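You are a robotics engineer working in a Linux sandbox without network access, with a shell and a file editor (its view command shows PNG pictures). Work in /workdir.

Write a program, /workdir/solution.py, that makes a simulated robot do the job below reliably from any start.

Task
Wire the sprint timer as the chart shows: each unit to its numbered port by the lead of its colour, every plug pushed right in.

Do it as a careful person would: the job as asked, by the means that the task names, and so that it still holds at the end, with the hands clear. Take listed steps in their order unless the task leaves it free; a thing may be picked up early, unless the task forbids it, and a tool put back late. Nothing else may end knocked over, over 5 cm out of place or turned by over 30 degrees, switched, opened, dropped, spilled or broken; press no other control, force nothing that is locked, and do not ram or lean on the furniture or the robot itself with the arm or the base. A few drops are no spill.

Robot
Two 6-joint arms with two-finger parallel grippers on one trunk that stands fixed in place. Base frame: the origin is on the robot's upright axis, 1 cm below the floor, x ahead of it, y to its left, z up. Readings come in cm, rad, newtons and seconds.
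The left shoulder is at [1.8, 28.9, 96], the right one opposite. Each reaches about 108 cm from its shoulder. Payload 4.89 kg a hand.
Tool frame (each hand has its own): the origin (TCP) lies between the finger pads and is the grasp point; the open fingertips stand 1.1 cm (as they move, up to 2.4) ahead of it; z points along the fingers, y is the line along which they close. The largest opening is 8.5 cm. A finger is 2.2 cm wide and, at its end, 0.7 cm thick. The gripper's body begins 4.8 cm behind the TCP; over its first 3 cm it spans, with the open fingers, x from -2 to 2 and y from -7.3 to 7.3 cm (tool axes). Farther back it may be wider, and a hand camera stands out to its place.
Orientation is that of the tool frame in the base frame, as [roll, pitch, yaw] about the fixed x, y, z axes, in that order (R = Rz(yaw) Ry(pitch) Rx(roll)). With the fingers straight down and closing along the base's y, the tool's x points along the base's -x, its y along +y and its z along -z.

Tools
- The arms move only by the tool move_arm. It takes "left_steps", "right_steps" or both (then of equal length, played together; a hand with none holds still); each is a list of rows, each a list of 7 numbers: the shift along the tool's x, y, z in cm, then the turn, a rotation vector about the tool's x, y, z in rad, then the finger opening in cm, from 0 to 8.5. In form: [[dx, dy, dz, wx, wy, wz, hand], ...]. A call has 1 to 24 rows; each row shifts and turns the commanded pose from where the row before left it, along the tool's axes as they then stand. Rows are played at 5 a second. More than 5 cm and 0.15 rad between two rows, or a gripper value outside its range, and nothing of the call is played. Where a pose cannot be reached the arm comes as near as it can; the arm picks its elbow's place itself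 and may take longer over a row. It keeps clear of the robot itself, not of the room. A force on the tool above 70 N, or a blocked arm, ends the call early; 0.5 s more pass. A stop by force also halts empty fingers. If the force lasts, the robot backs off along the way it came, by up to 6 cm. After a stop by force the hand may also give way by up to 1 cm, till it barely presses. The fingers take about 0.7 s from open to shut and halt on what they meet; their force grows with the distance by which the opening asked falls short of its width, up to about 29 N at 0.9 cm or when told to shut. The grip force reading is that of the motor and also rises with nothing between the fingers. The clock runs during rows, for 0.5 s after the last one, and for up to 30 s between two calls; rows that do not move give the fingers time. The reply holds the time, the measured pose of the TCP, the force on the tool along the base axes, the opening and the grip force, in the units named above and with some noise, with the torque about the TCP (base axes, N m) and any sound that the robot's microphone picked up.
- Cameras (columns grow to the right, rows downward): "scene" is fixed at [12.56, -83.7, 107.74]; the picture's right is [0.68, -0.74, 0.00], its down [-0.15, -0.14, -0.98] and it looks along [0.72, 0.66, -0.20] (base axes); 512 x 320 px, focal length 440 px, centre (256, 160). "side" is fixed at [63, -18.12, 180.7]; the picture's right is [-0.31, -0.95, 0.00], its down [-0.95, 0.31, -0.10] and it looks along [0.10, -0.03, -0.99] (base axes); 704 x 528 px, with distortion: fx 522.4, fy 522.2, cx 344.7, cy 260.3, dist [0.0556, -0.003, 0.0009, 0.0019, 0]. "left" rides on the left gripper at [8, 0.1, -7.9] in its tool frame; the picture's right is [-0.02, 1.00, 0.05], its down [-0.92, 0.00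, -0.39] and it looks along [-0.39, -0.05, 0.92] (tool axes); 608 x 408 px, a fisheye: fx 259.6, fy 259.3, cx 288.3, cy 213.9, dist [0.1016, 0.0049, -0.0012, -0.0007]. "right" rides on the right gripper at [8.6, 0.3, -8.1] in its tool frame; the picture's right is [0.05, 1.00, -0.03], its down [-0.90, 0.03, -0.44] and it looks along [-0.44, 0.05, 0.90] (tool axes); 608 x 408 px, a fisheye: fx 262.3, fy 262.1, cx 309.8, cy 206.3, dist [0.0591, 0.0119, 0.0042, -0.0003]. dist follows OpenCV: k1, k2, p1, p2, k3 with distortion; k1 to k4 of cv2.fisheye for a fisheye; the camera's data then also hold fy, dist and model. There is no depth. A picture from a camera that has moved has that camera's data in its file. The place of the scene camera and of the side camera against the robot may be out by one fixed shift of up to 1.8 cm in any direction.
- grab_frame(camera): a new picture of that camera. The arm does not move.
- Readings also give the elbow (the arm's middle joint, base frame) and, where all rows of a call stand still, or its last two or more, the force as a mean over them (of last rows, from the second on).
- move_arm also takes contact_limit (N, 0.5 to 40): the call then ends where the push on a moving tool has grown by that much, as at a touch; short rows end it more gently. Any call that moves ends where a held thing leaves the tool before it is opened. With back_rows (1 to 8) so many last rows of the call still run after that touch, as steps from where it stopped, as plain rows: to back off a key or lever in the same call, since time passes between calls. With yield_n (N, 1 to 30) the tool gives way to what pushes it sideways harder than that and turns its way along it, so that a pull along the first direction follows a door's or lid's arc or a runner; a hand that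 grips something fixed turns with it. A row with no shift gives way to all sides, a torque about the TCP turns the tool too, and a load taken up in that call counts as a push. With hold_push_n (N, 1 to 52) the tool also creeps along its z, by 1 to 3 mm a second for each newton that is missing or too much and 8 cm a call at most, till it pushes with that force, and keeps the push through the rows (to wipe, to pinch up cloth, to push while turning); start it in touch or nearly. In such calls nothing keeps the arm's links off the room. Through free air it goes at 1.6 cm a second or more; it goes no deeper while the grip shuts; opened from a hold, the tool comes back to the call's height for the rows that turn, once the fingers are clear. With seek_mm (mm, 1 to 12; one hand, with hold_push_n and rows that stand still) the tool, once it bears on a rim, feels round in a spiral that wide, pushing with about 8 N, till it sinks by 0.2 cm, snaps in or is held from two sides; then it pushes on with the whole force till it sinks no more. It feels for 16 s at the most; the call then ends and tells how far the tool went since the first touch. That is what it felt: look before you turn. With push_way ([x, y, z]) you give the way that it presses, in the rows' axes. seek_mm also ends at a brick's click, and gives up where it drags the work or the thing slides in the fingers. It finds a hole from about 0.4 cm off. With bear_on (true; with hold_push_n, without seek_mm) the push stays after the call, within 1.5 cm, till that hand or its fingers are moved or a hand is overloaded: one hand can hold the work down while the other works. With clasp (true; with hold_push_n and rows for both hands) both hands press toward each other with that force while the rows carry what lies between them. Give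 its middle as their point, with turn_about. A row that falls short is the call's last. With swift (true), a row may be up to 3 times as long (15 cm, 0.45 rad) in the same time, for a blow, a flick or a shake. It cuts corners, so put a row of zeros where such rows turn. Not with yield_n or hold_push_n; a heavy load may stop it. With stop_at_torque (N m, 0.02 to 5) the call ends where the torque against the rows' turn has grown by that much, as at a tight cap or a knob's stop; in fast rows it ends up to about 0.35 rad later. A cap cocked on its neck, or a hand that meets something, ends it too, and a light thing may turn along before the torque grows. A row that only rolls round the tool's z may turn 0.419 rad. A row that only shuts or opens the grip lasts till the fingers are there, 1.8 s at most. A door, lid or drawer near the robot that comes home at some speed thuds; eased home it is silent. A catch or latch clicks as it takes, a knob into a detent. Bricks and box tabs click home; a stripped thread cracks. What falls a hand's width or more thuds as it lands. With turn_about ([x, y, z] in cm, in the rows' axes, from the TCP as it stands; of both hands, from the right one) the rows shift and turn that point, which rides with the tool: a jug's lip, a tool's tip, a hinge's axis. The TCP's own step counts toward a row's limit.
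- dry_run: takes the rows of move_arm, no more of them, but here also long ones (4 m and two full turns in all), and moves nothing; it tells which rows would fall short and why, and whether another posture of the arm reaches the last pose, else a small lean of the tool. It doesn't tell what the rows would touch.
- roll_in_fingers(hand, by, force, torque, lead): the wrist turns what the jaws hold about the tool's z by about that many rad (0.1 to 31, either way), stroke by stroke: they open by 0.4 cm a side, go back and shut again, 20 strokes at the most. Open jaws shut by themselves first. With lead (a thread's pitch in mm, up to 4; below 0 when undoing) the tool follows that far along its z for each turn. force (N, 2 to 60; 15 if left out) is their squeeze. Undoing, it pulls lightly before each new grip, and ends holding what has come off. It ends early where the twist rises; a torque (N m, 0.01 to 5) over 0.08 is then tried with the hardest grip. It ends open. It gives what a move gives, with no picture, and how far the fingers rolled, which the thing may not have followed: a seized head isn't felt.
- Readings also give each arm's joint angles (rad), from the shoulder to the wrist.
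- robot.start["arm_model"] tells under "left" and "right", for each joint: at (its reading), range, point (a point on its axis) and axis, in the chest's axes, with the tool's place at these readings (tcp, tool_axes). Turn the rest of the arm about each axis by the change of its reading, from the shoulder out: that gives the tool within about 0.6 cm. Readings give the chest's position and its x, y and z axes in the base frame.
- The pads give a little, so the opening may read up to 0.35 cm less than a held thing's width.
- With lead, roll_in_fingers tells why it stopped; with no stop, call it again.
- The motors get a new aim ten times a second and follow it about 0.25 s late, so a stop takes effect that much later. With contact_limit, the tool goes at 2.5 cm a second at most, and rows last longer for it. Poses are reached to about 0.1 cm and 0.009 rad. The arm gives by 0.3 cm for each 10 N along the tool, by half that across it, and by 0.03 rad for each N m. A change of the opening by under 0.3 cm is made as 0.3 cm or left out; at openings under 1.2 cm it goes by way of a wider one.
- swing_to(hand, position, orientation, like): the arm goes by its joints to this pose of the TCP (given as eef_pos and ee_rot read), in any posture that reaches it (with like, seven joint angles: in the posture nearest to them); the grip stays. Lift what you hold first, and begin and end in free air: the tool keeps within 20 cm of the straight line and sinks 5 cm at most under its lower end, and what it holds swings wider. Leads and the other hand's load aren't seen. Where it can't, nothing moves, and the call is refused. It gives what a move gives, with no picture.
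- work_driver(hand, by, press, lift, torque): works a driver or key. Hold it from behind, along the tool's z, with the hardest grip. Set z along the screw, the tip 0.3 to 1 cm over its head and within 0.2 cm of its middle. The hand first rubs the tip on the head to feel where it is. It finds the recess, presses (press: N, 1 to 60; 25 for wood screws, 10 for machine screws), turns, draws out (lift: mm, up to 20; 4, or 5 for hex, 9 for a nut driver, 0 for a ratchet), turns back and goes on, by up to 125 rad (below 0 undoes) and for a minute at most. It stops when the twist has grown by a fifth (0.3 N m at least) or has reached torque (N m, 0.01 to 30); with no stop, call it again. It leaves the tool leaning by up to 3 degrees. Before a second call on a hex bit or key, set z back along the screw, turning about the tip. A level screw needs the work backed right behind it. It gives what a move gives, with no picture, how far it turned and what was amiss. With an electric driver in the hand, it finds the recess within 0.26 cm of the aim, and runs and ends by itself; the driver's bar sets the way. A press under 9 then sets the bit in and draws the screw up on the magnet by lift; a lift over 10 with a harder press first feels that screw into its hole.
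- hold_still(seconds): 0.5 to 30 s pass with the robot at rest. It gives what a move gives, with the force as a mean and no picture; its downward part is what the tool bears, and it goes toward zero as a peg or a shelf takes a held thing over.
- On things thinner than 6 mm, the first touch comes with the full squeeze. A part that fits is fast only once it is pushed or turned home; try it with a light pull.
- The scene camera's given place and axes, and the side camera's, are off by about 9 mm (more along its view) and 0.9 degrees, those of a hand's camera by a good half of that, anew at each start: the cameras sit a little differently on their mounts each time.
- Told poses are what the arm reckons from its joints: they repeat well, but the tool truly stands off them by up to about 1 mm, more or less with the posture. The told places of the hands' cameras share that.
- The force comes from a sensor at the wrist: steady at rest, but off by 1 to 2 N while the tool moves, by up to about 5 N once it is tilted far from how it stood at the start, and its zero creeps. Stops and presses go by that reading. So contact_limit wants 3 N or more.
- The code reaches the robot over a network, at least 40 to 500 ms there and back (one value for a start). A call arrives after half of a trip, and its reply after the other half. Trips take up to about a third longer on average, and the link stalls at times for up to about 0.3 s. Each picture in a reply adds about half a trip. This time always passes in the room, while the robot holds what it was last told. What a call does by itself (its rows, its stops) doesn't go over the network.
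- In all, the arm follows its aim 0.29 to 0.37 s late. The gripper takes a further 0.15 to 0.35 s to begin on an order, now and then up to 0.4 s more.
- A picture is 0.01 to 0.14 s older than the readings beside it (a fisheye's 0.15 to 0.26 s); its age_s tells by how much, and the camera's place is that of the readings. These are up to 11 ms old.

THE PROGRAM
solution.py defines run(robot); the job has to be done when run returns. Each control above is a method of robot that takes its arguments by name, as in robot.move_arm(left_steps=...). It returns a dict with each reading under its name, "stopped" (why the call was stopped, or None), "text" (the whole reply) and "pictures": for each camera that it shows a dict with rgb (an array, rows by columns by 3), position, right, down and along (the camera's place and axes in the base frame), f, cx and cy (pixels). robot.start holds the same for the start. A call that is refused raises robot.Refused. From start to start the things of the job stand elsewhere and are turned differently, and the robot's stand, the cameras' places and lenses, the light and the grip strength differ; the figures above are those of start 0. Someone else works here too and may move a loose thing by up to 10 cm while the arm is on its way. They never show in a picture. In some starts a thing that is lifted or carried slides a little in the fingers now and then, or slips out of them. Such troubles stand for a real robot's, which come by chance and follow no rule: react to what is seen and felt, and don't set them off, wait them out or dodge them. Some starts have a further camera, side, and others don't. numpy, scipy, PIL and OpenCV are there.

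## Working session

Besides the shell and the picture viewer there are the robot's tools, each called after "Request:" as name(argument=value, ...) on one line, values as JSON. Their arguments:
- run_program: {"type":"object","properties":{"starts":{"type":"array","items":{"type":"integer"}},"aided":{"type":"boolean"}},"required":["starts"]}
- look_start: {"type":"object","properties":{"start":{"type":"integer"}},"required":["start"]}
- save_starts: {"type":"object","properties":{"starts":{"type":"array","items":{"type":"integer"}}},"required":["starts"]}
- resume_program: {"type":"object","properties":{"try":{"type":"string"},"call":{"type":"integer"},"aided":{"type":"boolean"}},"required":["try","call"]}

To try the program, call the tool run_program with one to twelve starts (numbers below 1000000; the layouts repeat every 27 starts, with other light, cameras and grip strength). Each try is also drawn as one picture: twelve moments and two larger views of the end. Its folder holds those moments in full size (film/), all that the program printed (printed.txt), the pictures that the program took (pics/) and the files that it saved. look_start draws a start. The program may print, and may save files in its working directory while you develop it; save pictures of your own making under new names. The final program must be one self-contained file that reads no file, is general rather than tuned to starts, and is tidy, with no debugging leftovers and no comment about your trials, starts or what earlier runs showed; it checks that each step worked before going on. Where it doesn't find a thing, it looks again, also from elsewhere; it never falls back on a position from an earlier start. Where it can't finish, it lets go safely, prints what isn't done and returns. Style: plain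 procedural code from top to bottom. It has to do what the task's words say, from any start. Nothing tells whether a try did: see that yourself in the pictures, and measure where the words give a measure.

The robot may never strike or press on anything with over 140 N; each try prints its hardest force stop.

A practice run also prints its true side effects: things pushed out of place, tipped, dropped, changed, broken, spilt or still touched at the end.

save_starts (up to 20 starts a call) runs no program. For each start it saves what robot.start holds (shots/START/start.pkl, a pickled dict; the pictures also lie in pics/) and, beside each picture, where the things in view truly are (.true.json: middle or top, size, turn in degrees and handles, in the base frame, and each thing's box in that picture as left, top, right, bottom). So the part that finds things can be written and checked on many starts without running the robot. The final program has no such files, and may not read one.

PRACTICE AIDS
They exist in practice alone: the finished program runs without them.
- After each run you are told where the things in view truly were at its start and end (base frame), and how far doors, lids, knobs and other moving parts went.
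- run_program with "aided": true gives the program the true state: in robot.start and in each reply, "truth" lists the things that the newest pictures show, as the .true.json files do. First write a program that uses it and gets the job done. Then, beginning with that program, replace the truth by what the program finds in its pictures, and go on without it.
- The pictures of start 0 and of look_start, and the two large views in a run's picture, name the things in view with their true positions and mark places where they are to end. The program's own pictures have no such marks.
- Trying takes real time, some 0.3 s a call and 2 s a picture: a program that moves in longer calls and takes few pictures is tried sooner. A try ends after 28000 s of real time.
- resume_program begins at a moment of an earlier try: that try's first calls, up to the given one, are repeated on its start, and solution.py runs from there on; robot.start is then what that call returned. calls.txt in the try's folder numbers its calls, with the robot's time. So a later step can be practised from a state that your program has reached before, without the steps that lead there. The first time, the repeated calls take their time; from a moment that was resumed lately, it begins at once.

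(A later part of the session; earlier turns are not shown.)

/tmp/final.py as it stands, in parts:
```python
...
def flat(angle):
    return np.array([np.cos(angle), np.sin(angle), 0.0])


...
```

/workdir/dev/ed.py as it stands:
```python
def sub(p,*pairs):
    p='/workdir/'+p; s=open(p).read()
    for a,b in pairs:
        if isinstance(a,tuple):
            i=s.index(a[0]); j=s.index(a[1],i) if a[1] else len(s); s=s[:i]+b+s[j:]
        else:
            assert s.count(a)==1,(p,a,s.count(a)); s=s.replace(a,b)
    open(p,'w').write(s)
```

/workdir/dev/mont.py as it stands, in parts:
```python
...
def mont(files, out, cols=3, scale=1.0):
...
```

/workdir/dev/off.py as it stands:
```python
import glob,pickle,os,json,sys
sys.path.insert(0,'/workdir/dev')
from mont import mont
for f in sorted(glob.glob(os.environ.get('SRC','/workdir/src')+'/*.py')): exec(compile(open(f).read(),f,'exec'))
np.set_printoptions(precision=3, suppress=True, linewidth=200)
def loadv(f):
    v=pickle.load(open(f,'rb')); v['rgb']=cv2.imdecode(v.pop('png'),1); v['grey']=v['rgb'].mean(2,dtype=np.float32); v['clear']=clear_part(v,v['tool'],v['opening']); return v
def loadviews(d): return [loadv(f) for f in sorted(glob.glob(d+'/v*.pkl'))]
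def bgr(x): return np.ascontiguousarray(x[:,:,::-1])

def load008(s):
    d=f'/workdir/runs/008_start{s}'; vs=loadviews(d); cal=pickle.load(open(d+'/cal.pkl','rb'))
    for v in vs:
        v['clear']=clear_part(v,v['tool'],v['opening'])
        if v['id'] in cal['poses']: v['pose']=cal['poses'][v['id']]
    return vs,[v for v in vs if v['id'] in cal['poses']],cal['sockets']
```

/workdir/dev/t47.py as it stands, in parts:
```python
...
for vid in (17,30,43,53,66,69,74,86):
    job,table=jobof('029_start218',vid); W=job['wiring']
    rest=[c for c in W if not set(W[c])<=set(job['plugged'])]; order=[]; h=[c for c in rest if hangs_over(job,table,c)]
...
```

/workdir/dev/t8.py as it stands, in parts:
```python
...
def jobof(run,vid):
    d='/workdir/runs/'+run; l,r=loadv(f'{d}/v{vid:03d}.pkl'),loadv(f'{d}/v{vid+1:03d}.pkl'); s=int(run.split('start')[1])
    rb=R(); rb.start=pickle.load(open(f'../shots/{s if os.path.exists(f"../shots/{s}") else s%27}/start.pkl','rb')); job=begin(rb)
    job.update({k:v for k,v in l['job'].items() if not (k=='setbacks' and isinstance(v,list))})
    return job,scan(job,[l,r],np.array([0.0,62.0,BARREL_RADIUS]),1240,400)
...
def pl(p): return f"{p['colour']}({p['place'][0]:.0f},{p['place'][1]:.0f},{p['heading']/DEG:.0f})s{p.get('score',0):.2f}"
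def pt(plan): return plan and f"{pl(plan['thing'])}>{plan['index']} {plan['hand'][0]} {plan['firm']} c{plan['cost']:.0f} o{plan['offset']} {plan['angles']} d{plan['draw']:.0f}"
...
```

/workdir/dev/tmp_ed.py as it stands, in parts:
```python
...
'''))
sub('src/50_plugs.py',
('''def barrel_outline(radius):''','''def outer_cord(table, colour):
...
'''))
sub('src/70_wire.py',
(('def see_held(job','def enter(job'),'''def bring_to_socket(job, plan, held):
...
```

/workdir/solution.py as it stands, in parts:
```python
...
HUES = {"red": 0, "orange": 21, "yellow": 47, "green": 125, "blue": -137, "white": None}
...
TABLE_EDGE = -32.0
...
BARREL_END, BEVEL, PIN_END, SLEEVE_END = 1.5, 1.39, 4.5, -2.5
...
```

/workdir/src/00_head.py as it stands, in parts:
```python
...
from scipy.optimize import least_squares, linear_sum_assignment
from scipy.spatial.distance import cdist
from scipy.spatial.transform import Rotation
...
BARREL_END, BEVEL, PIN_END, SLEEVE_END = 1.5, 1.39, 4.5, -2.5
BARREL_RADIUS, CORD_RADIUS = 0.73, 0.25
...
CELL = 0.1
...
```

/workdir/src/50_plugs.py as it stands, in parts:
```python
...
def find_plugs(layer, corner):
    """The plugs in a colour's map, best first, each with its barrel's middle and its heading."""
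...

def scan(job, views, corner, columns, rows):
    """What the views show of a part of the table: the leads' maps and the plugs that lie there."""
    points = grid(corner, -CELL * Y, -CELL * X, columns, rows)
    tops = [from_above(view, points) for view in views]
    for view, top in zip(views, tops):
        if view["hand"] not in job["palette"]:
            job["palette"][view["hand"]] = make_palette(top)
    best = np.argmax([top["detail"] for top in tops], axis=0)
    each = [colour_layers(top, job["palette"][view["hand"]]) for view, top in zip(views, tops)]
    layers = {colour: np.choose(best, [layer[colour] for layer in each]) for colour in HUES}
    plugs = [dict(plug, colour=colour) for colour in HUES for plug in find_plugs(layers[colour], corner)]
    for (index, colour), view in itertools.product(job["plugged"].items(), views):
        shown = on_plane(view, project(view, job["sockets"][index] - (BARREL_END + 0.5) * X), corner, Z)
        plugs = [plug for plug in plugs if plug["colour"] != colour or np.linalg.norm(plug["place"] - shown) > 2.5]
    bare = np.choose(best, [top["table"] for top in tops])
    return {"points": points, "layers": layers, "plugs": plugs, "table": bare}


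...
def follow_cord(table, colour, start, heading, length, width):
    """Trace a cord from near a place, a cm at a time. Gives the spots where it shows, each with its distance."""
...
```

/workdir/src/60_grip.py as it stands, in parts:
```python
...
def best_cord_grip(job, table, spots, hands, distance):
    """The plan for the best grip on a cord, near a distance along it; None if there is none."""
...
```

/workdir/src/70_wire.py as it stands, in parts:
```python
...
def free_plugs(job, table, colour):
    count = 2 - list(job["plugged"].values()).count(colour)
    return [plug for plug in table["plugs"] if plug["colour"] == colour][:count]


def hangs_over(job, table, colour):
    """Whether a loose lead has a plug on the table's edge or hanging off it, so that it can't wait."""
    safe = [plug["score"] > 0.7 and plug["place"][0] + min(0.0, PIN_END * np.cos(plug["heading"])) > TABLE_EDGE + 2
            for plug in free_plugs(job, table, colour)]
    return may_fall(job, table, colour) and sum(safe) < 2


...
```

View /tmp/a.png

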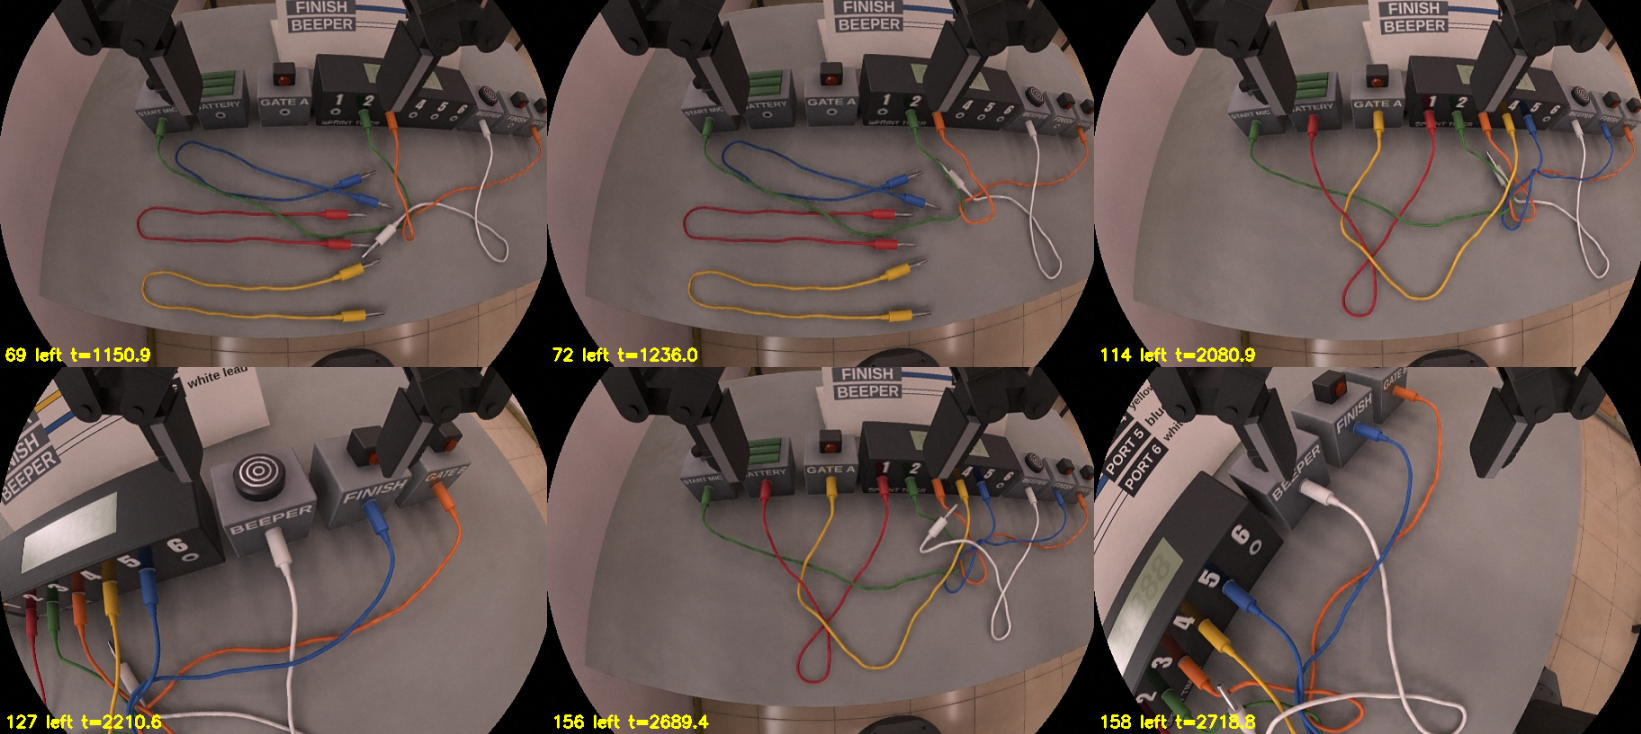

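```bash
cd /workdir/dev && cat > t50.py <<'E'
from t8 import *
cases=[('032_start222',125,'white'),('032_start222',132,'white'),('032_start222',139,'white'),('032_start222',146,'white'),('032_start222',156,'white'),('029_start220',98,'blue'),('029_start220',101,'blue'),('029_start220',108,'blue'),('029_start218',83,'blue')]
ims=[]
for run,vid,colour in cases:
    job,table=jobof(run,vid)
    stuck=[p for p in free_plugs(job,table,colour) if p['score']>0.7]; plug=stuck[0] if stuck else None
    anchors = [job["sockets"][index] * Y + BARREL_RADIUS * Z for index, name in job["plugged"].items() if name == colour]
    if plug: spots = follow_cord(table, colour, plug["place"] + SLEEVE_END * flat(plug["heading"]), plug["heading"] + np.pi, 34, 0.3)
    else: spots = follow_cord(table, colour, anchors[0] - 2 * X, np.pi, 54, 3.0)
    print(run,vid,plug and pl(plug),[pl(p) for p in table['plugs'] if p['colour']==colour],len(spots)//2,pt(best_cord_grip(job,table,spots,None,3 if plug else 48)))
    im=np.repeat(np.uint8(np.maximum(table['layers'][colour]*200,np.max(list(table['layers'].values()),0)*70))[...,None],3,2); c=table['points'][0,0]
    for s in spots[::2]:
        r,q=((c-s['place'])[:2]/CELL).astype(int); cv2.circle(im,(q,r),2,(0,255-4*s['distance'],4*s['distance']+30),-1)
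    ims.append(im[:340,380:930])
mont(ims,'/tmp/a.png',3,1.0)
E
python t50.py
```

```text
032_start222 125 white(-2,-19,-6)s0.70 ['white(-2,-19,-6)s0.70'] 32 white(-7,-17,-16)s0.00>None l False c10 o0.0 (0, 0, 0) d-4
032_start222 132 white(-2,-19,-6)s0.71 ['white(-2,-19,-6)s0.71'] 33 white(-12,-16,-16)s0.00>None l False c13 o0.0 (0, 0, 0) d-4
032_start222 139 white(-2,-19,0)s0.72 ['white(-2,-19,0)s0.72'] 32 white(-15,-15,-10)s0.00>None l False c15 o0.0 (0, 0, 0) d-4
032_start222 146 white(-2,-19,-3)s0.71 ['white(-2,-19,-3)s0.71'] 33 white(-6,-18,-13)s0.00>None l False c17 o0.0 (0, 0, 0) d-4
032_start222 156 white(-6,2,-48)s0.96 ['white(-6,2,-48)s0.96', 'white(-7,3,132)s0.72', 'white(-10,5,99)s0.59', 'white(-11,-1,42)s0.59', 'white(-12,-3,-126)s0.57'] 31 white(-13,-12,-58)s0.00>None l False c22 o0.0 (0, 0, 0) d-0
029_start220 98 blue(-3,6,54)s0.80 ['blue(-3,6,54)s0.80', 'blue(-8,1,-90)s0.58'] 29 blue(-11,-0,9)s0.00>None l False c13 o0.0 (0, 0, 0) d-4
029_start220 101 blue(-4,2,30)s0.89 ['blue(-4,2,30)s0.89', 'blue(-6,1,-156)s0.56'] 26 blue(-19,1,-60)s0.00>None l False c19 o0.0 (0, 0, 0) d-4
029_start220 108 None ['blue(-2,-5,-18)s0.65', 'blue(-11,-3,-180)s0.57'] 49 blue(-21,-4,-25)s0.00>None l False c10 o0.0 (0, 0, 0) d-4
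029_start218 83 None ['blue(-6,-2,120)s0.58', 'blue(-10,11,96)s0.57', 'blue(-6,-3,-63)s0.56'] 48 blue(-20,18,-85)s0.00>None l False c14 o0.0 (0, 0, 0) d-4
```

View /tmp/a.png

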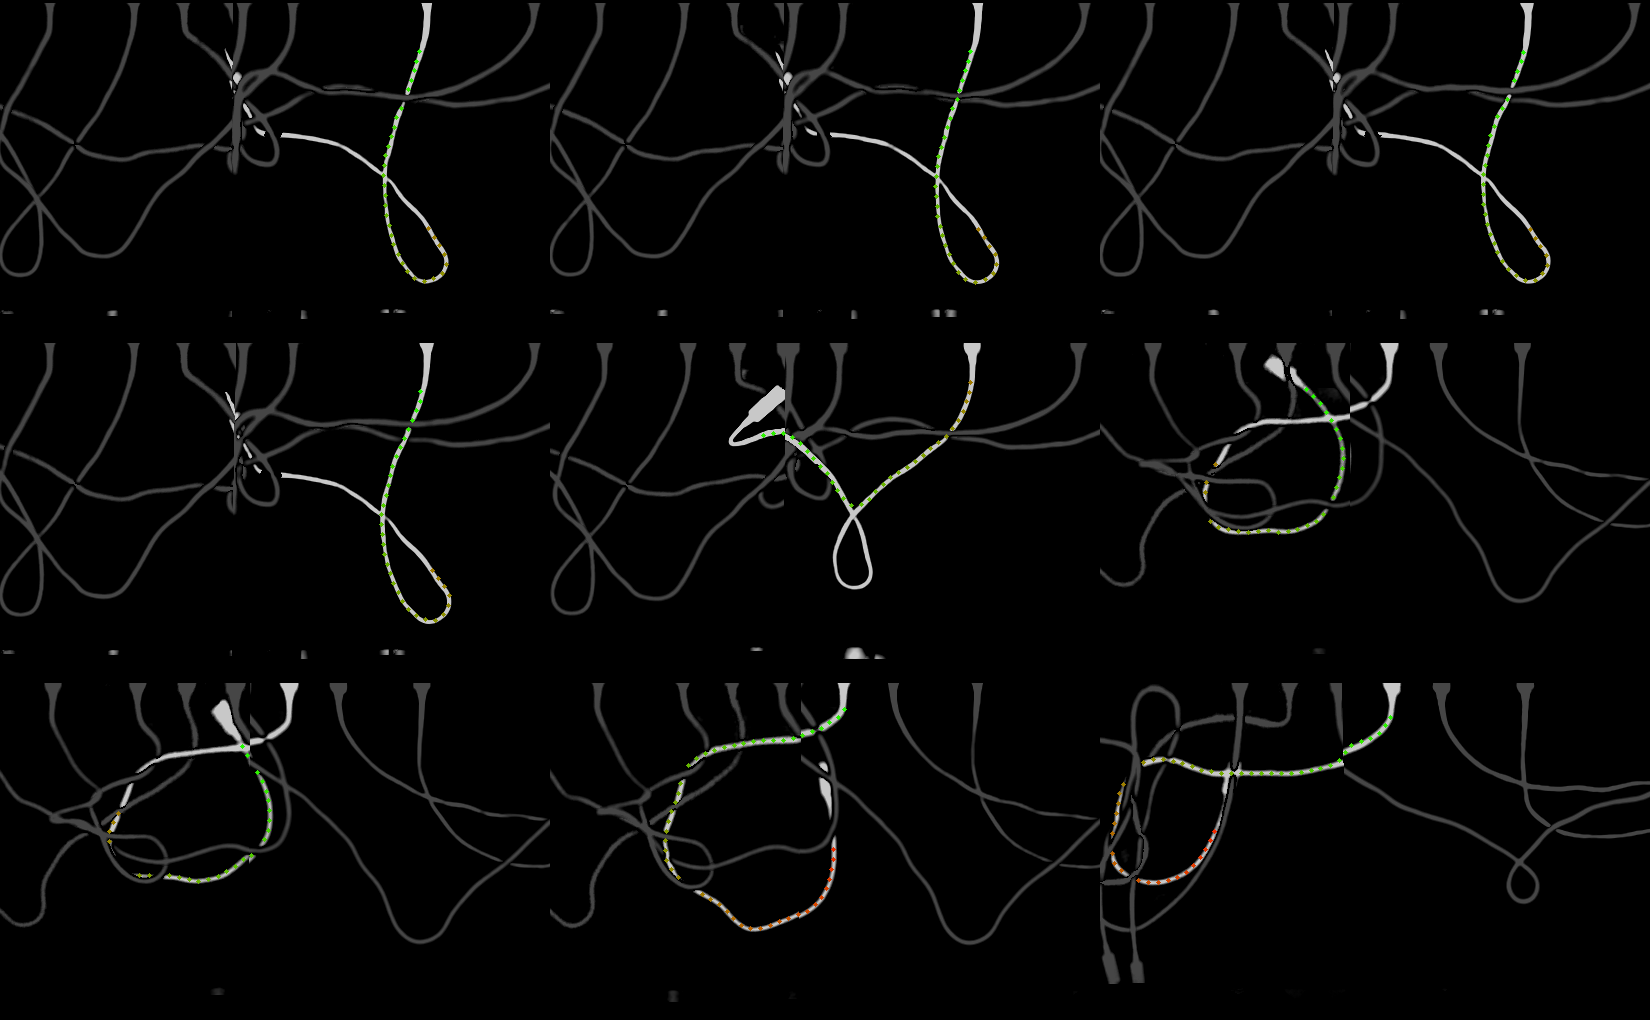

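```bash
cd /workdir/dev && python - <<'E'
from ed import sub
sub('src/50_plugs.py',('''    plugs = [dict(plug, colour=colour) for colour in HUES for plug in find_plugs(layers[colour], corner)]
''','''    plugs = [dict(plug, colour=colour) for colour in HUES for plug in find_plugs(layers[colour], corner)
             if pin_end(plug)[0] < 1]
'''),
('''def scan(job, views''','''def pin_end(plug):
    return plug["place"] + PIN_END * flat(plug["heading"])


def scan(job, views'''))
sub('src/70_wire.py',('''plug["place"][0] + min(0.0, PIN_END * np.cos(plug["heading"])) > TABLE_EDGE + 2''','''min(plug["place"][0], pin_end(plug)[0]) > TABLE_EDGE + 2'''))
E
python t50.py; cd ..; cat src/*.py > solution.py; cp -r src old/src033; awk 'length>120' solution.py; python -m pyflakes solution.py 2>&1 | head; python - <<'E'
import ast,re,builtins
s=open('/workdir/solution.py').read(); t=ast.parse(s)
top=[n.name for n in t.body if isinstance(n,ast.FunctionDef)]+[x.id for n in t.body if isinstance(n,ast.Assign) for y in n.targets for x in ast.walk(y) if isinstance(x,ast.Name)]
print('unused',[n for n in top if len(re.findall(r'\b'+n+r'\b',s))<2])
import symtable
g={};exec(s,g)
def walk(tb):
    for sy in tb.get_symbols():
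        if sy.is_global() and sy.get_name() not in g and not hasattr(builtins,sy.get_name()): print('undefined',sy.get_name(),tb.get_name())
    for c in tb.get_children(): walk(c)
walk(symtable.symtable(s,'s','exec'))
E
grep -n "open(\|pickle\|print" solution.py
```

```text
032_start222 125 None [] 50 white(-14,-10,66)s0.00>None l False c11 o0.0 (0, 0, 0) d-4
032_start222 132 None [] 51 white(-15,-10,66)s0.00>None l False c11 o0.0 (0, 0, 0) d-4
032_start222 139 None [] 52 white(-14,-9,70)s0.00>None l False c11 o0.0 (0, 0, 0) d-0
032_start222 146 None [] 52 white(-15,-10,66)s0.00>None l False c11 o0.0 (0, 0, 0) d-4
032_start222 156 white(-6,2,-48)s0.96 ['white(-6,2,-48)s0.96', 'white(-7,3,132)s0.72', 'white(-10,5,99)s0.59', 'white(-11,-1,42)s0.59', 'white(-12,-3,-126)s0.57'] 31 white(-13,-12,-58)s0.00>None l False c22 o0.0 (0, 0, 0) d-0
029_start220 98 blue(-3,6,54)s0.80 ['blue(-3,6,54)s0.80', 'blue(-8,1,-90)s0.58'] 29 blue(-11,-0,9)s0.00>None l False c13 o0.0 (0, 0, 0) d-4
029_start220 101 blue(-4,2,30)s0.89 ['blue(-4,2,30)s0.89', 'blue(-6,1,-156)s0.56'] 26 blue(-19,1,-60)s0.00>None l False c19 o0.0 (0, 0, 0) d-4
029_start220 108 None ['blue(-11,-3,-180)s0.57'] 49 blue(-21,-4,-25)s0.00>None l False c10 o0.0 (0, 0, 0) d-4
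029_start218 83 None ['blue(-6,-2,120)s0.58', 'blue(-10,11,96)s0.57', 'blue(-6,-3,-63)s0.56'] 48 blue(-20,18,-85)s0.00>None l False c14 o0.0 (0, 0, 0) d-4
python3.13: No module named pyflakes
unused ['run']
1:"""Wire the sprint timer as its chart shows.
1482:    print("Not done: " + "; ".join(undone) if undone else "All plugs are home.")
```

Request:
run_program(starts=[562,563,564,565,566,540,542,546,544,547,550,558])

```text
start 562: the program ran to its end; ended at 1723 s after 588 calls; force stops 0; side effects: none; picture: runs/033_start562/film.png
truly, at the start (base frame, cm): green lead middle [57.0, -32.4, 74.6]; green plug middle [56.1, -15.8, 74.9], turned -17.0 degrees; green plug middle [59.6, -14.6, 74.9], turned 0.0 degrees; red lead middle [70.3, 18.3, 74.4]; red plug middle [67.5, 1.1, 74.9], turned 178.0 degrees; red plug middle [71.5, 0.9, 74.9], turned 178.0 degrees; yellow lead middle [64.8, 27.4, 74.4]; yellow plug middle [59.5, 10.9, 74.9], turned 169.0 degrees; yellow plug middle [63.4, 10.1, 74.9], turned 169.0 degrees; white lead middle [74.7, -32.9, 74.4]; white plug middle [76.3, -15.5, 74.9], turned -12.0 degrees; white plug middle [80.3, -16.4, 74.9], turned -12.0 degrees; blue lead middle [83.1, 24.6, 74.4]; blue plug middle [78.4, 7.8, 74.9], turned 171.0 degrees; blue plug middle [82.3, 7.2, 74.9], turned 171.0 degrees; orange lead middle [61.9, -31.3, 74.4]
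truly, at the end (base frame, cm): green lead middle [78.5, 8.2, 76.5]; green plug middle [90.1, 27.9, 78.2], turned -100.0 degrees; green plug middle [84.8, -2.6, 78.2], turned 80.0 degrees; red lead middle [71.9, 13.1, 75.7]; red plug middle [88.4, 18.5, 78.2], turned -100.0 degrees; red plug middle [85.4, 1.8, 78.2], turned -100.0 degrees; yellow lead middle [70.4, 4.9, 75.5]; yellow plug middle [83.2, -11.2, 78.2], turned -100.0 degrees; yellow plug middle [86.8, 9.2, 78.2], turned -100.0 degrees; white lead middle [70.1, -31.2, 75.9]; white plug middle [81.8, -19.9, 78.2], turned -100.0 degrees; white plug middle [80.5, -27.3, 78.2], turned -100.0 degrees; blue lead middle [64.4, -23.9, 75.8]; blue plug middle [78.7, -36.7, 78.2], turned -100.0 degrees; blue plug middle [82.5, -15.6, 78.2], turned -100.0 degrees; orange lead middle [65.6, -24.9, 75.4]
All plugs are home.

start 563: the program ran to its end; ended at 1752 s after 603 calls; force stops 0; side effects: none; picture: runs/033_start563/film.png
truly, at the start (base frame, cm): green lead middle [59.5, -29.1, 74.5]; green plug middle [55.6, -12.1, 74.9], turned 6.0 degrees; green plug middle [59.6, -11.7, 74.9], turned 6.0 degrees; red lead middle [52.7, 35.8, 74.6]; red plug middle [60.0, 19.8, 74.9], turned -153.0 degrees; red plug middle [63.2, 22.1, 74.9], turned -148.0 degrees; yellow lead middle [54.9, 19.3, 74.5]; yellow plug middle [54.1, 1.9, 74.9], turned -176.0 degrees; yellow plug middle [58.2, 2.3, 74.9], turned -176.0 degrees; white lead middle [80.1, -26.4, 74.5]; white plug middle [73.2, -10.4, 74.9], turned 17.0 degrees; white plug middle [77.1, -9.3, 74.9], turned 17.0 degrees; blue lead middle [68.6, 32.6, 74.5]; blue plug middle [70.3, 16.1, 74.9], turned 178.0 degrees; blue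 plug middle [74.2, 15.9, 74.9], turned 178.0 degrees; orange lead middle [66.7, -12.7, 74.5]
truly, at the end (base frame, cm): green lead middle [60.0, 26.2, 75.7]; green plug middle [72.1, 44.3, 78.2], turned -80.0 degrees; green plug middle [77.3, 13.8, 78.2], turned -80.0 degrees; red lead middle [58.7, 24.2, 75.7]; red plug middle [76.6, 18.1, 78.2], turned -80.0 degrees; red plug middle [73.7, 34.9, 78.2], turned -80.0 degrees; yellow lead middle [60.9, 12.8, 75.8]; yellow plug middle [78.8, 5.1, 78.2], turned -81.0 degrees; yellow plug middle [75.3, 25.5, 78.2], turned -80.0 degrees; white lead middle [65.8, -13.2, 75.6]; white plug middle [81.6, -10.9, 78.2], turned -80.0 degrees; white plug middle [80.2, -3.6, 78.2], turned -80.0 degrees; blue lead middle [67.0, -13.7, 75.8]; blue plug middle [79.6, 0.8, 78.2], turned -80.0 degrees; blue plug middle [83.2, -20.3, 78.2], turned -80.0 degrees; orange lead middle [67.2, -12.1, 75.5]
All plugs are home.

start 564: the program ran to its end; ended at 1753 s after 627 calls; force stops 0; side effects: none; picture: runs/033_start564/film.png
truly, at the start (base frame, cm): green lead middle [44.2, -28.9, 74.4]; green plug middle [50.0, -12.5, 75.2], turned -28.0 degrees; green plug middle [53.6, -14.4, 75.2], turned -28.0 degrees; red lead middle [65.3, 8.4, 74.7]; red plug middle [60.1, -8.3, 75.2], turned 169.0 degrees; red plug middle [64.1, -9.0, 75.2], turned 169.0 degrees; yellow lead middle [60.2, 16.7, 74.7]; yellow plug middle [53.8, 0.5, 75.2], turned 165.0 degrees; yellow plug middle [57.7, -0.5, 75.2], turned 165.0 degrees; white lead middle [66.0, -44.7, 74.7]; white plug middle [65.4, -28.5, 75.2], turned 14.0 degrees; white plug middle [69.3, -27.5, 75.2], turned 14.0 degrees; blue lead middle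 [75.5, 12.3, 74.7]; blue plug middle [71.3, -4.0, 75.2], turned 161.0 degrees; blue plug middle [75.1, -5.3, 75.2], turned 161.0 degrees; orange lead middle [49.4, -41.8, 74.7]
truly, at the end (base frame, cm): green lead middle [66.5, 10.0, 76.1]; green plug middle [83.6, 21.4, 78.5], turned -102.0 degrees; green plug middle [77.5, -8.9, 78.5], turned -102.0 degrees; red lead middle [71.3, 2.7, 76.3]; red plug middle [78.4, -4.6, 78.5], turned -101.0 degrees; red plug middle [81.7, 12.0, 78.5], turned -101.0 degrees; yellow lead middle [66.9, -0.9, 76.4]; yellow plug middle [75.9, -17.5, 78.5], turned -102.0 degrees; yellow plug middle [79.9, 2.7, 78.5], turned -101.0 degrees; white lead middle [59.8, -33.1, 75.6]; white plug middle [74.0, -26.2, 78.5], turned -101.0 degrees; white plug middle [72.6, -33.5, 78.4], turned -101.0 degrees; blue lead middle [57.2, -28.4, 75.9]; blue plug middle [70.8, -42.9, 78.4], turned -101.0 degrees; blue plug middle [74.9, -21.9, 78.5], turned -101.0 degrees; orange lead middle [58.0, -29.8, 75.8]
All plugs are home.

start 565: the program ran to its end; ended at 1800 s after 600 calls; force stops 0; side effects: none; picture: runs/033_start565/film.png
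truly, at the start (base frame, cm): green lead middle [57.6, -6.9, 74.5]; green plug middle [50.2, 8.9, 74.9], turned 18.0 degrees; green plug middle [54.1, 10.2, 74.9], turned 18.0 degrees; red lead middle [52.6, 38.2, 74.5]; red plug middle [57.5, 21.4, 74.9], turned -157.0 degrees; red plug middle [61.2, 23.0, 74.9], turned -157.0 degrees; yellow lead middle [41.3, 46.0, 74.5]; yellow plug middle [46.5, 29.3, 74.9], turned -156.0 degrees; yellow plug middle [50.2, 31.0, 74.9], turned -156.0 degrees; white lead middle [76.4, -6.7, 74.5]; white plug middle [68.6, 8.9, 74.9], turned 20.0 degrees; white plug middle [72.4, 10.3, 74.9], turned 20.0 degrees; blue lead middle [62.9, 40.9, 74.5]; blue plug middle [66.9, 23.9, 74.9], turned -160.0 degrees; blue plug middle [70.6, 25.3, 74.9], turned -160.0 degrees; orange lead middle [66.0, -9.0, 74.5]
truly, at the end (base frame, cm): green lead middle [55.6, 41.5, 75.6]; green plug middle [66.5, 59.6, 78.2], turned -77.0 degrees; green plug middle [73.3, 29.5, 78.2], turned -77.0 degrees; red lead middle [55.8, 37.8, 75.8]; red plug middle [68.7, 50.4, 78.2], turned -77.0 degrees; red plug middle [72.5, 33.8, 78.2], turned -77.0 degrees; yellow lead middle [59.1, 32.0, 76.6]; yellow plug middle [75.3, 20.9, 78.2], turned -78.0 degrees; yellow plug middle [70.8, 41.1, 78.2], turned -77.0 degrees; white lead middle [69.7, -2.1, 75.6]; white plug middle [78.9, 5.0, 78.3], turned -77.0 degrees; white plug middle [77.3, 12.3, 78.2], turned -77.0 degrees; blue lead middle [62.7, 4.0, 75.7]; blue plug middle [81.0, -4.3, 78.2], turned -78.0 degrees; blue plug middle [76.3, 16.6, 78.2], turned -77.0 degrees; orange lead middle [63.9, 2.3, 75.6]
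All plugs are home.

start 566: the program ran to its end; ended at 1897 s after 698 calls; force stops 0; side effects: none; picture: runs/033_start566/film.png
truly, at the start (base frame, cm): green lead middle [54.4, -37.6, 74.4]; green plug middle [51.5, -20.5, 74.8], turned 3.0 degrees; green plug middle [55.5, -20.2, 74.8], turned 3.0 degrees; red lead middle [64.3, 24.3, 74.4]; red plug middle [60.7, 7.2, 74.8], turned 174.0 degrees; red plug middle [64.7, 6.9, 74.8], turned 175.0 degrees; yellow lead middle [57.3, 8.5, 74.4]; yellow plug middle [52.5, -8.3, 74.8], turned 170.0 degrees; yellow plug middle [56.4, -8.9, 74.8], turned 170.0 degrees; white lead middle [74.7, -31.6, 74.4]; white plug middle [71.3, -14.5, 74.8], turned 5.0 degrees; white plug middle [75.3, -14.2, 74.8], turned 5.0 degrees; blue lead middle [72.3, 14.4, 74.4]; blue plug middle [71.6, -2.4, 74.8], turned 173.0 degrees; blue plug middle [75.5, -2.9, 74.8], turned 173.0 degrees; orange lead middle [64.8, -37.3, 74.4]
truly, at the end (base frame, cm): green lead middle [63.1, 16.0, 75.6]; green plug middle [78.1, 31.3, 78.1], turned -90.0 degrees; green plug middle [78.1, 0.4, 78.1], turned -90.0 degrees; red lead middle [61.5, 13.8, 75.5]; red plug middle [78.1, 4.8, 78.1], turned -90.0 degrees; red plug middle [78.1, 21.8, 78.1], turned -90.0 degrees; yellow lead middle [61.9, 1.9, 75.7]; yellow plug middle [78.1, -8.4, 78.1], turned -90.0 degrees; yellow plug middle [78.1, 12.3, 78.1], turned -90.0 degrees; white lead middle [67.5, -29.1, 76.0]; white plug middle [78.2, -17.2, 78.1], turned 91.0 degrees; white plug middle [78.2, -24.6, 78.1], turned -90.0 degrees; blue lead middle [65.9, -20.9, 77.6]; blue plug middle [78.3, -34.2, 78.2], turned -90.0 degrees; blue plug middle [78.2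, -12.8, 78.1], turned -90.0 degrees; orange lead middle [62.9, -24.5, 75.7]
All plugs are home.

start 540: the program ran to its end; ended at 2042 s after 715 calls; force stops 0; side effects: none; picture: runs/033_start540/film.png
truly, at the start (base frame, cm): green lead middle [62.4, -45.0, 74.5]; green plug middle [62.4, -27.6, 75.0], turned -7.0 degrees; green plug middle [66.5, -28.1, 75.0], turned -7.0 degrees; red lead middle [81.6, 5.3, 74.7]; red plug middle [75.0, -11.2, 75.0], turned 161.0 degrees; red plug middle [78.3, -11.3, 75.0], turned 162.0 degrees; yellow lead middle [72.7, 6.7, 74.5]; yellow plug middle [65.1, -9.0, 75.0], turned 161.0 degrees; yellow plug middle [68.9, -10.3, 75.0], turned 161.0 degrees; white lead middle [78.4, -50.9, 74.5]; white plug middle [78.4, -34.5, 75.0], turned 10.0 degrees; white plug middle [82.3, -33.8, 75.0], turned 11.0 degrees; blue lead middle [84.2, 6.4, 74.6]; blue plug middle [85.5, -10.8, 75.0], turned -174.0 degrees; blue plug middle [89.3, -10.4, 75.0], turned -176.0 degrees; orange lead middle [73.2, -40.4, 74.5]
truly, at the end (base frame, cm): green lead middle [79.1, -5.0, 76.0]; green plug middle [97.5, 9.1, 78.2], turned -103.0 degrees; green plug middle [90.6, -21.0, 78.3], turned -103.0 degrees; red lead middle [83.8, -16.3, 76.9]; red plug middle [91.6, -16.8, 78.3], turned -103.0 degrees; red plug middle [95.2, -0.2, 78.2], turned -102.0 degrees; yellow lead middle [80.9, -24.7, 76.8]; yellow plug middle [88.6, -29.6, 78.2], turned -103.0 degrees; yellow plug middle [93.2, -9.5, 78.2], turned -103.0 degrees; white lead middle [73.4, -48.4, 75.7]; white plug middle [85.0, -45.5, 78.2], turned -103.0 degrees; white plug middle [86.6, -38.2, 78.2], turned -103.0 degrees; blue lead middle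 [80.1, -37.2, 76.7]; blue plug middle [82.8, -54.7, 78.3], turned 78.0 degrees; blue plug middle [87.5, -33.9, 78.3], turned -103.0 degrees; orange lead middle [76.3, -45.3, 76.7]
All plugs are home.

start 542: the program ran to its end; ended at 2311 s after 787 calls; force stops 0; side effects: none; picture: runs/033_start542/film.png
truly, at the start (base frame, cm): green lead middle [53.0, -31.3, 73.9]; green plug middle [51.0, -14.0, 74.3], turned 0.0 degrees; green plug middle [55.0, -14.0, 74.3], turned 0.0 degrees; red lead middle [60.4, 19.6, 74.1]; red plug middle [60.9, 2.5, 74.3], turned -172.0 degrees; red plug middle [64.9, 3.1, 74.3], turned -173.0 degrees; yellow lead middle [57.9, 33.0, 74.1]; yellow plug middle [54.0, 16.1, 74.3], turned 175.0 degrees; yellow plug middle [57.6, 15.7, 74.3], turned 175.0 degrees; white lead middle [70.5, -22.9, 73.9]; white plug middle [69.7, -5.5, 74.3], turned -4.0 degrees; white plug middle [73.7, -5.7, 74.3], turned -4.0 degrees; blue lead middle [63.6, 26.9, 74.0]; blue plug middle [70.5, 11.6, 74.3], turned -150.0 degrees; blue plug middle [74.4, 12.5, 74.3], turned -148.0 degrees; orange lead middle [61.0, -25.4, 73.9]
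truly, at the end (base frame, cm): green lead middle [73.2, 9.9, 77.6]; green plug middle [78.4, 33.7, 77.6], turned -90.0 degrees; green plug middle [78.1, 2.8, 77.6], turned -91.0 degrees; red lead middle [69.5, 5.8, 77.9]; red plug middle [78.0, 7.2, 77.6], turned -90.0 degrees; red plug middle [78.3, 24.2, 77.6], turned -90.0 degrees; yellow lead middle [67.8, -1.9, 77.3]; yellow plug middle [77.9, -5.9, 77.6], turned -91.0 degrees; yellow plug middle [78.2, 14.7, 77.6], turned -90.0 degrees; white lead middle [67.0, -26.5, 75.8]; white plug middle [77.7, -22.3, 77.6], turned -91.0 degrees; white plug middle [77.9, -14.8, 77.6], turned -91.0 degrees; blue lead middle [68.4, -14.8, 77.8]; blue plug middle [77.7, -31.8, 77.6], turned -91.0 degrees; blue plug middle [77.9, -10.4, 77.6], turned -90.0 degrees; orange lead middle [65.4, -21.2, 75.2]
All plugs are home.

start 546: the program ran to its end; ended at 2500 s after 822 calls; force stops 0; side effects: none; picture: runs/033_start546/film.png
truly, at the start (base frame, cm): green lead middle [60.2, -6.6, 73.9]; green plug middle [57.0, 10.9, 74.2], turned 5.0 degrees; green plug middle [60.3, 10.3, 74.2], turned 1.0 degrees; red lead middle [57.0, 52.6, 73.8]; red plug middle [58.6, 35.2, 74.2], turned -168.0 degrees; red plug middle [62.6, 36.1, 74.2], turned -168.0 degrees; yellow lead middle [48.1, 48.5, 73.8]; yellow plug middle [49.5, 31.2, 74.2], turned -169.0 degrees; yellow plug middle [53.4, 32.0, 74.2], turned -169.0 degrees; white lead middle [79.2, 8.0, 73.8]; white plug middle [72.8, 23.2, 74.2], turned 32.0 degrees; white plug middle [76.2, 25.4, 74.2], turned 32.0 degrees; blue lead middle [65.1, 52.4, 73.8]; blue plug middle [67.8, 35.2, 74.2], turned -165.0 degrees; blue plug middle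 [71.7, 36.2, 74.2], turned -165.0 degrees; orange lead middle [64.2, 0.4, 73.8]
truly, at the end (base frame, cm): green lead middle [62.9, 42.5, 75.4]; green plug middle [69.5, 65.2, 77.5], turned -75.0 degrees; green plug middle [77.2, 35.3, 77.5], turned -75.0 degrees; red lead middle [58.8, 44.5, 75.0]; red plug middle [71.9, 56.1, 77.5], turned -76.0 degrees; red plug middle [76.2, 39.6, 77.5], turned -76.0 degrees; yellow lead middle [62.0, 33.2, 75.2]; yellow plug middle [74.3, 46.9, 77.5], turned -75.0 degrees; yellow plug middle [79.4, 26.8, 77.5], turned -76.0 degrees; white lead middle [70.0, 5.7, 74.7]; white plug middle [83.5, 11.1, 77.5], turned -76.0 degrees; white plug middle [81.6, 18.3, 77.5], turned -75.0 degrees; blue lead middle [69.7, 15.0, 75.8]; blue plug middle [80.5, 22.6, 77.5], turned -76.0 degrees; blue plug middle [85.9, 1.9, 77.5], turned -76.0 degrees; orange lead middle [72.9, 10.5, 75.4]
All plugs are home.

start 544: the program ran to its end; ended at 4022 s after 1488 calls; force stops 0; side effects: none; picture: runs/033_start544/film.png
truly, at the start (base frame, cm): green lead middle [51.1, -9.7, 72.3]; green plug middle [50.9, 7.3, 75.2], turned -14.0 degrees; green plug middle [54.9, 6.3, 75.2], turned -12.0 degrees; red lead middle [52.8, 46.0, 75.0]; red plug middle [55.6, 28.6, 75.2], turned -166.0 degrees; red plug middle [59.8, 30.1, 75.2], turned -162.0 degrees; yellow lead middle [51.4, 46.9, 75.1]; yellow plug middle [47.5, 30.0, 75.2], turned 173.0 degrees; yellow plug middle [51.5, 29.4, 75.2], turned 174.0 degrees; white lead middle [77.6, -6.5, 74.8]; white plug middle [71.0, 9.6, 75.2], turned 16.0 degrees; white plug middle [74.9, 10.7, 75.2], turned 16.0 degrees; blue lead middle [57.6, 44.4, 74.9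]; blue plug middle [66.6, 29.0, 75.2], turned -146.0 degrees; blue plug middle [69.5, 32.2, 75.2], turned -142.0 degrees; orange lead middle [63.7, -17.6, 74.8]
truly, at the end (base frame, cm): green lead middle [56.4, 38.2, 76.2]; green plug middle [67.9, 56.5, 78.5], turned -114.0 degrees; green plug middle [74.7, 26.4, 78.5], turned -77.0 degrees; red lead middle [67.2, 29.0, 77.4]; red plug middle [73.7, 30.7, 78.5], turned -77.0 degrees; red plug middle [70.0, 47.3, 78.5], turned 103.0 degrees; yellow lead middle [69.3, 23.2, 77.0]; yellow plug middle [76.5, 17.8, 78.5], turned -78.0 degrees; yellow plug middle [72.1, 38.0, 78.5], turned -77.0 degrees; white lead middle [72.2, -6.7, 75.4]; white plug middle [78.4, 9.2, 78.5], turned -77.0 degrees; white plug middle [75.1, 7.9, 75.2], turned -18.0 degrees; blue lead middle [70.0, 11.2, 77.0]; blue plug middle [82.2, -7.4, 78.5], turned -78.0 degrees; blue plug middle [77.5, 13.5, 78.5], turned -79.0 degrees; orange lead middle [66.0, 1.7, 76.6]
Not done: the white lead at its unit

start 547: the program ran to its end; ended at 1867 s after 679 calls; force stops 0; side effects: none; picture: runs/033_start547/film.png
truly, at the start (base frame, cm): green lead middle [47.2, -42.5, 74.8]; green plug middle [50.2, -25.3, 75.3], turned -16.0 degrees; green plug middle [54.1, -26.5, 75.3], turned -16.0 degrees; red lead middle [66.9, 17.8, 74.9]; red plug middle [62.3, 1.2, 75.3], turned 171.0 degrees; red plug middle [65.8, 0.2, 75.3], turned 171.0 degrees; yellow lead middle [63.9, 6.2, 74.9]; yellow plug middle [52.6, -7.0, 75.3], turned 147.0 degrees; yellow plug middle [56.0, -9.5, 75.3], turned 147.0 degrees; white lead middle [67.8, -44.8, 74.8]; white plug middle [67.1, -28.5, 75.3], turned 15.0 degrees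; white plug middle [71.0, -27.5, 75.3], turned 15.0 degrees; blue lead middle [74.7, 18.8, 74.9]; blue plug middle [71.7, 2.0, 75.3], turned 160.0 degrees; blue plug middle [74.0, 1.4, 75.3], turned 175.0 degrees; orange lead middle [62.8, -29.5, 74.8]
truly, at the end (base frame, cm): green lead middle [68.5, 8.3, 76.7]; green plug middle [84.1, 23.7, 78.6], turned -100.0 degrees; green plug middle [78.9, -6.7, 78.6], turned -100.0 degrees; red lead middle [65.2, 8.3, 76.2]; red plug middle [79.5, -2.3, 78.6], turned -100.0 degrees; red plug middle [82.5, 14.4, 78.6], turned -100.0 degrees; yellow lead middle [65.5, 1.2, 76.3]; yellow plug middle [77.2, -15.4, 78.6], turned -100.0 degrees; yellow plug middle [80.9, 5.0, 78.6], turned -100.0 degrees; white lead middle [60.3, -27.3, 75.7]; white plug middle [74.5, -31.4, 78.6], turned -100.0 degrees; white plug middle [75.8, -24.0, 78.6], turned -100.0 degrees; blue lead middle [59.6, -27.9, 76.2]; blue plug middle [72.9, -40.8, 78.6], turned -100.0 degrees; blue plug middle [76.6, -19.7, 78.6], turned -100.0 degrees; orange lead middle [62.9, -29.6, 76.2]
All plugs are home.

start 550: the program ran to its end; ended at 1553 s after 535 calls; force stops 0; side effects: none; picture: runs/033_start550/film.png
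truly, at the start (base frame, cm): green lead middle [59.0, -1.7, 74.4]; green plug middle [51.2, 13.9, 74.9], turned 20.0 degrees; green plug middle [55.1, 15.2, 74.9], turned 20.0 degrees; red lead middle [54.5, 45.2, 74.4]; red plug middle [56.1, 27.8, 74.9], turned -168.0 degrees; red plug middle [60.0, 28.7, 74.9], turned -168.0 degrees; yellow lead middle [45.2, 55.5, 74.4]; yellow plug middle [46.1, 38.0, 74.9], turned -170.0 degrees; yellow plug middle [50.1, 38.7, 74.9], turned -170.0 degrees; white lead middle [74.9, -1.5, 74.4]; white plug middle [68.1, 13.9, 74.9], turned 29.0 degrees; white plug middle [71.7, 15.9, 74.9], turned 29.0 degrees; blue lead middle [64.0, 45.2, 74.4]; blue plug middle [64.5, 27.8, 74.9], turned -172.0 degrees; blue plug middle [68.4, 28.3, 74.9], turned -172.0 degrees; orange lead middle [68.8, -5.8, 74.4]
truly, at the end (base frame, cm): green lead middle [56.9, 46.9, 76.0]; green plug middle [65.5, 62.4, 78.2], turned -76.0 degrees; green plug middle [73.1, 32.4, 78.2], turned -76.0 degrees; red lead middle [55.2, 43.6, 75.5]; red plug middle [72.1, 36.7, 78.2], turned -76.0 degrees; red plug middle [67.8, 53.1, 78.2], turned -75.0 degrees; yellow lead middle [57.3, 34.5, 75.5]; yellow plug middle [75.2, 23.9, 78.2], turned -76.0 degrees; yellow plug middle [70.1, 43.9, 78.2], turned -76.0 degrees; white lead middle [70.3, 2.6, 75.3]; white plug middle [79.2, 8.1, 78.2], turned -76.0 degrees; white plug middle [77.4, 15.3, 78.2], turned -76.0 degrees; blue lead middle [65.8, 4.8, 75.8]; blue plug middle [81.6, -1.1, 78.2], turned -76.0 degrees; blue plug middle [76.4, 19.6, 78.2], turned -76.0 degrees; orange lead middle [64.7, 5.3, 75.5]
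All plugs are home.

start 558: the program ran to its end; ended at 2605 s after 829 calls; force stops 0; side effects: none; picture: runs/033_start558/film.png
truly, at the start (base frame, cm): green lead middle [45.9, -46.6, 74.1]; green plug middle [48.3, -29.3, 74.5], turned -15.0 degrees; green plug middle [52.2, -30.4, 74.5], turned -15.0 degrees; red lead middle [72.0, 9.9, 74.1]; red plug middle [62.8, -4.9, 74.5], turned 155.0 degrees; red plug middle [66.4, -6.6, 74.5], turned 155.0 degrees; yellow lead middle [49.5, 0.4, 70.8]; yellow plug middle [53.1, -15.8, 74.5], turned 24.0 degrees; yellow plug middle [56.6, -13.8, 74.5], turned 25.0 degrees; white lead middle [62.9, -57.0, 74.1]; white plug middle [65.2, -39.7, 74.5], turned -20.0 degrees; white plug middle [69.1, -40.7, 74.5], turned -14.0 degrees; blue lead middle [77.5, -6.0, 74.1]; blue plug middle [69.5, -20.2, 74.5], turned 140.0 degrees; blue plug middle [72.5, -22.8, 74.5], turned 140.0 degrees; orange lead middle [59.4, -41.3, 74.1]
truly, at the end (base frame, cm): green lead middle [66.6, -0.4, 75.4]; green plug middle [84.9, 11.5, 77.8], turned -103.0 degrees; green plug middle [77.7, -18.5, 77.8], turned -104.0 degrees; red lead middle [65.7, -1.9, 75.4]; red plug middle [82.6, 2.3, 77.8], turned -103.0 degrees; red plug middle [78.7, -14.2, 77.8], turned -103.0 degrees; yellow lead middle [62.7, -12.3, 75.4]; yellow plug middle [75.7, -27.1, 77.8], turned -103.0 degrees; yellow plug middle [80.5, -6.9, 77.8], turned 75.0 degrees; white lead middle [57.2, -41.0, 76.0]; white plug middle [73.5, -35.6, 77.8], turned -103.0 degrees; white plug middle [71.9, -42.9, 77.9], turned -104.0 degrees; blue lead middle [58.3, -42.6, 75.8]; blue plug middle [69.7, -52.2, 77.8], turned -103.0 degrees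; blue plug middle [74.7, -31.4, 77.8], turned -103.0 degrees; orange lead middle [61.8, -39.3, 76.1]
All plugs are home.
```

```bash
cd /workdir && cat src/*.py | cmp - solution.py && echo same && wc -l solution.py && ls runs | grep '^033' && ls runs/033_start544 && cat runs/033_start544/printed.txt && ls runs/033_start544/pics | wc -l && ls runs/033_start544/film
```

```text
same
1486 solution.py
033_start540
033_start542
033_start544
033_start546
033_start547
033_start550
033_start558
033_start562
033_start563
033_start564
033_start565
033_start566
calls.txt
film
film.png
pics
printed.txt
solution.py
Not done: the white lead at its unit
492
00_0s.png
01_74s.png
02_139s.png
03_321s.png
04_658s.png
05_1027s.png
06_1270s.png
07_1772s.png
08_2439s.png
09_3163s.png
10_3511s.png
11_4022s.png
```

```bash
cd /workdir && ls src && wc -l src/*.py && cat dev/ovp.py
```

```text
00_head.py
10_camera.py
20_arm.py
30_survey.py
40_chart.py
50_plugs.py
60_grip.py
70_wire.py
   66 src/00_head.py
  118 src/10_camera.py
  208 src/20_arm.py
  196 src/30_survey.py
  105 src/40_chart.py
  228 src/50_plugs.py
  269 src/60_grip.py
  296 src/70_wire.py
 1486 total
# overviews of a final-build run, with the calibration of a debug run of the same start: ovp.py run refrun refview cols scale from to
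from t18 import *
run=sys.argv[1]; job=refjob(sys.argv[2],int(sys.argv[3])); a,b=int(sys.argv[6]),int(sys.argv[7])
names=sorted((os.path.basename(f)[:-4] for f in glob.glob(f'../runs/{run}/pics/*t.png')),key=lambda n:int(n.split('_')[0]))
vs=[picview(run,n,job) for n in names[18:] if a<=int(n.split('_')[0])<=b]
vs=[v for v in vs if abs(v['tool'][2,3]-25)<0.4 and abs(hand_angles(v['tool'])).max()<0.04]
def ortho(l,r):
    pts=grid(np.array([3,48,0.73]),-0.1*Y,-0.1*X,960,380); out=[]
    for v in (l,r): out.append(np.clip(sample(v,'rgb',pts)/table_colour(v)*130,0,255).astype(np.uint8))
    im=bgr(np.hstack([out[0][:,:480],out[1][:,480:]])); cv2.putText(im,l['id'].split('_')[0],(5,370),0,1.4,(0,255,255),3); return im
mont([ortho(l,r) for l,r in zip(vs[::2],vs[1::2])],'/tmp/a.png',int(sys.argv[4]),float(sys.argv[5]))
```

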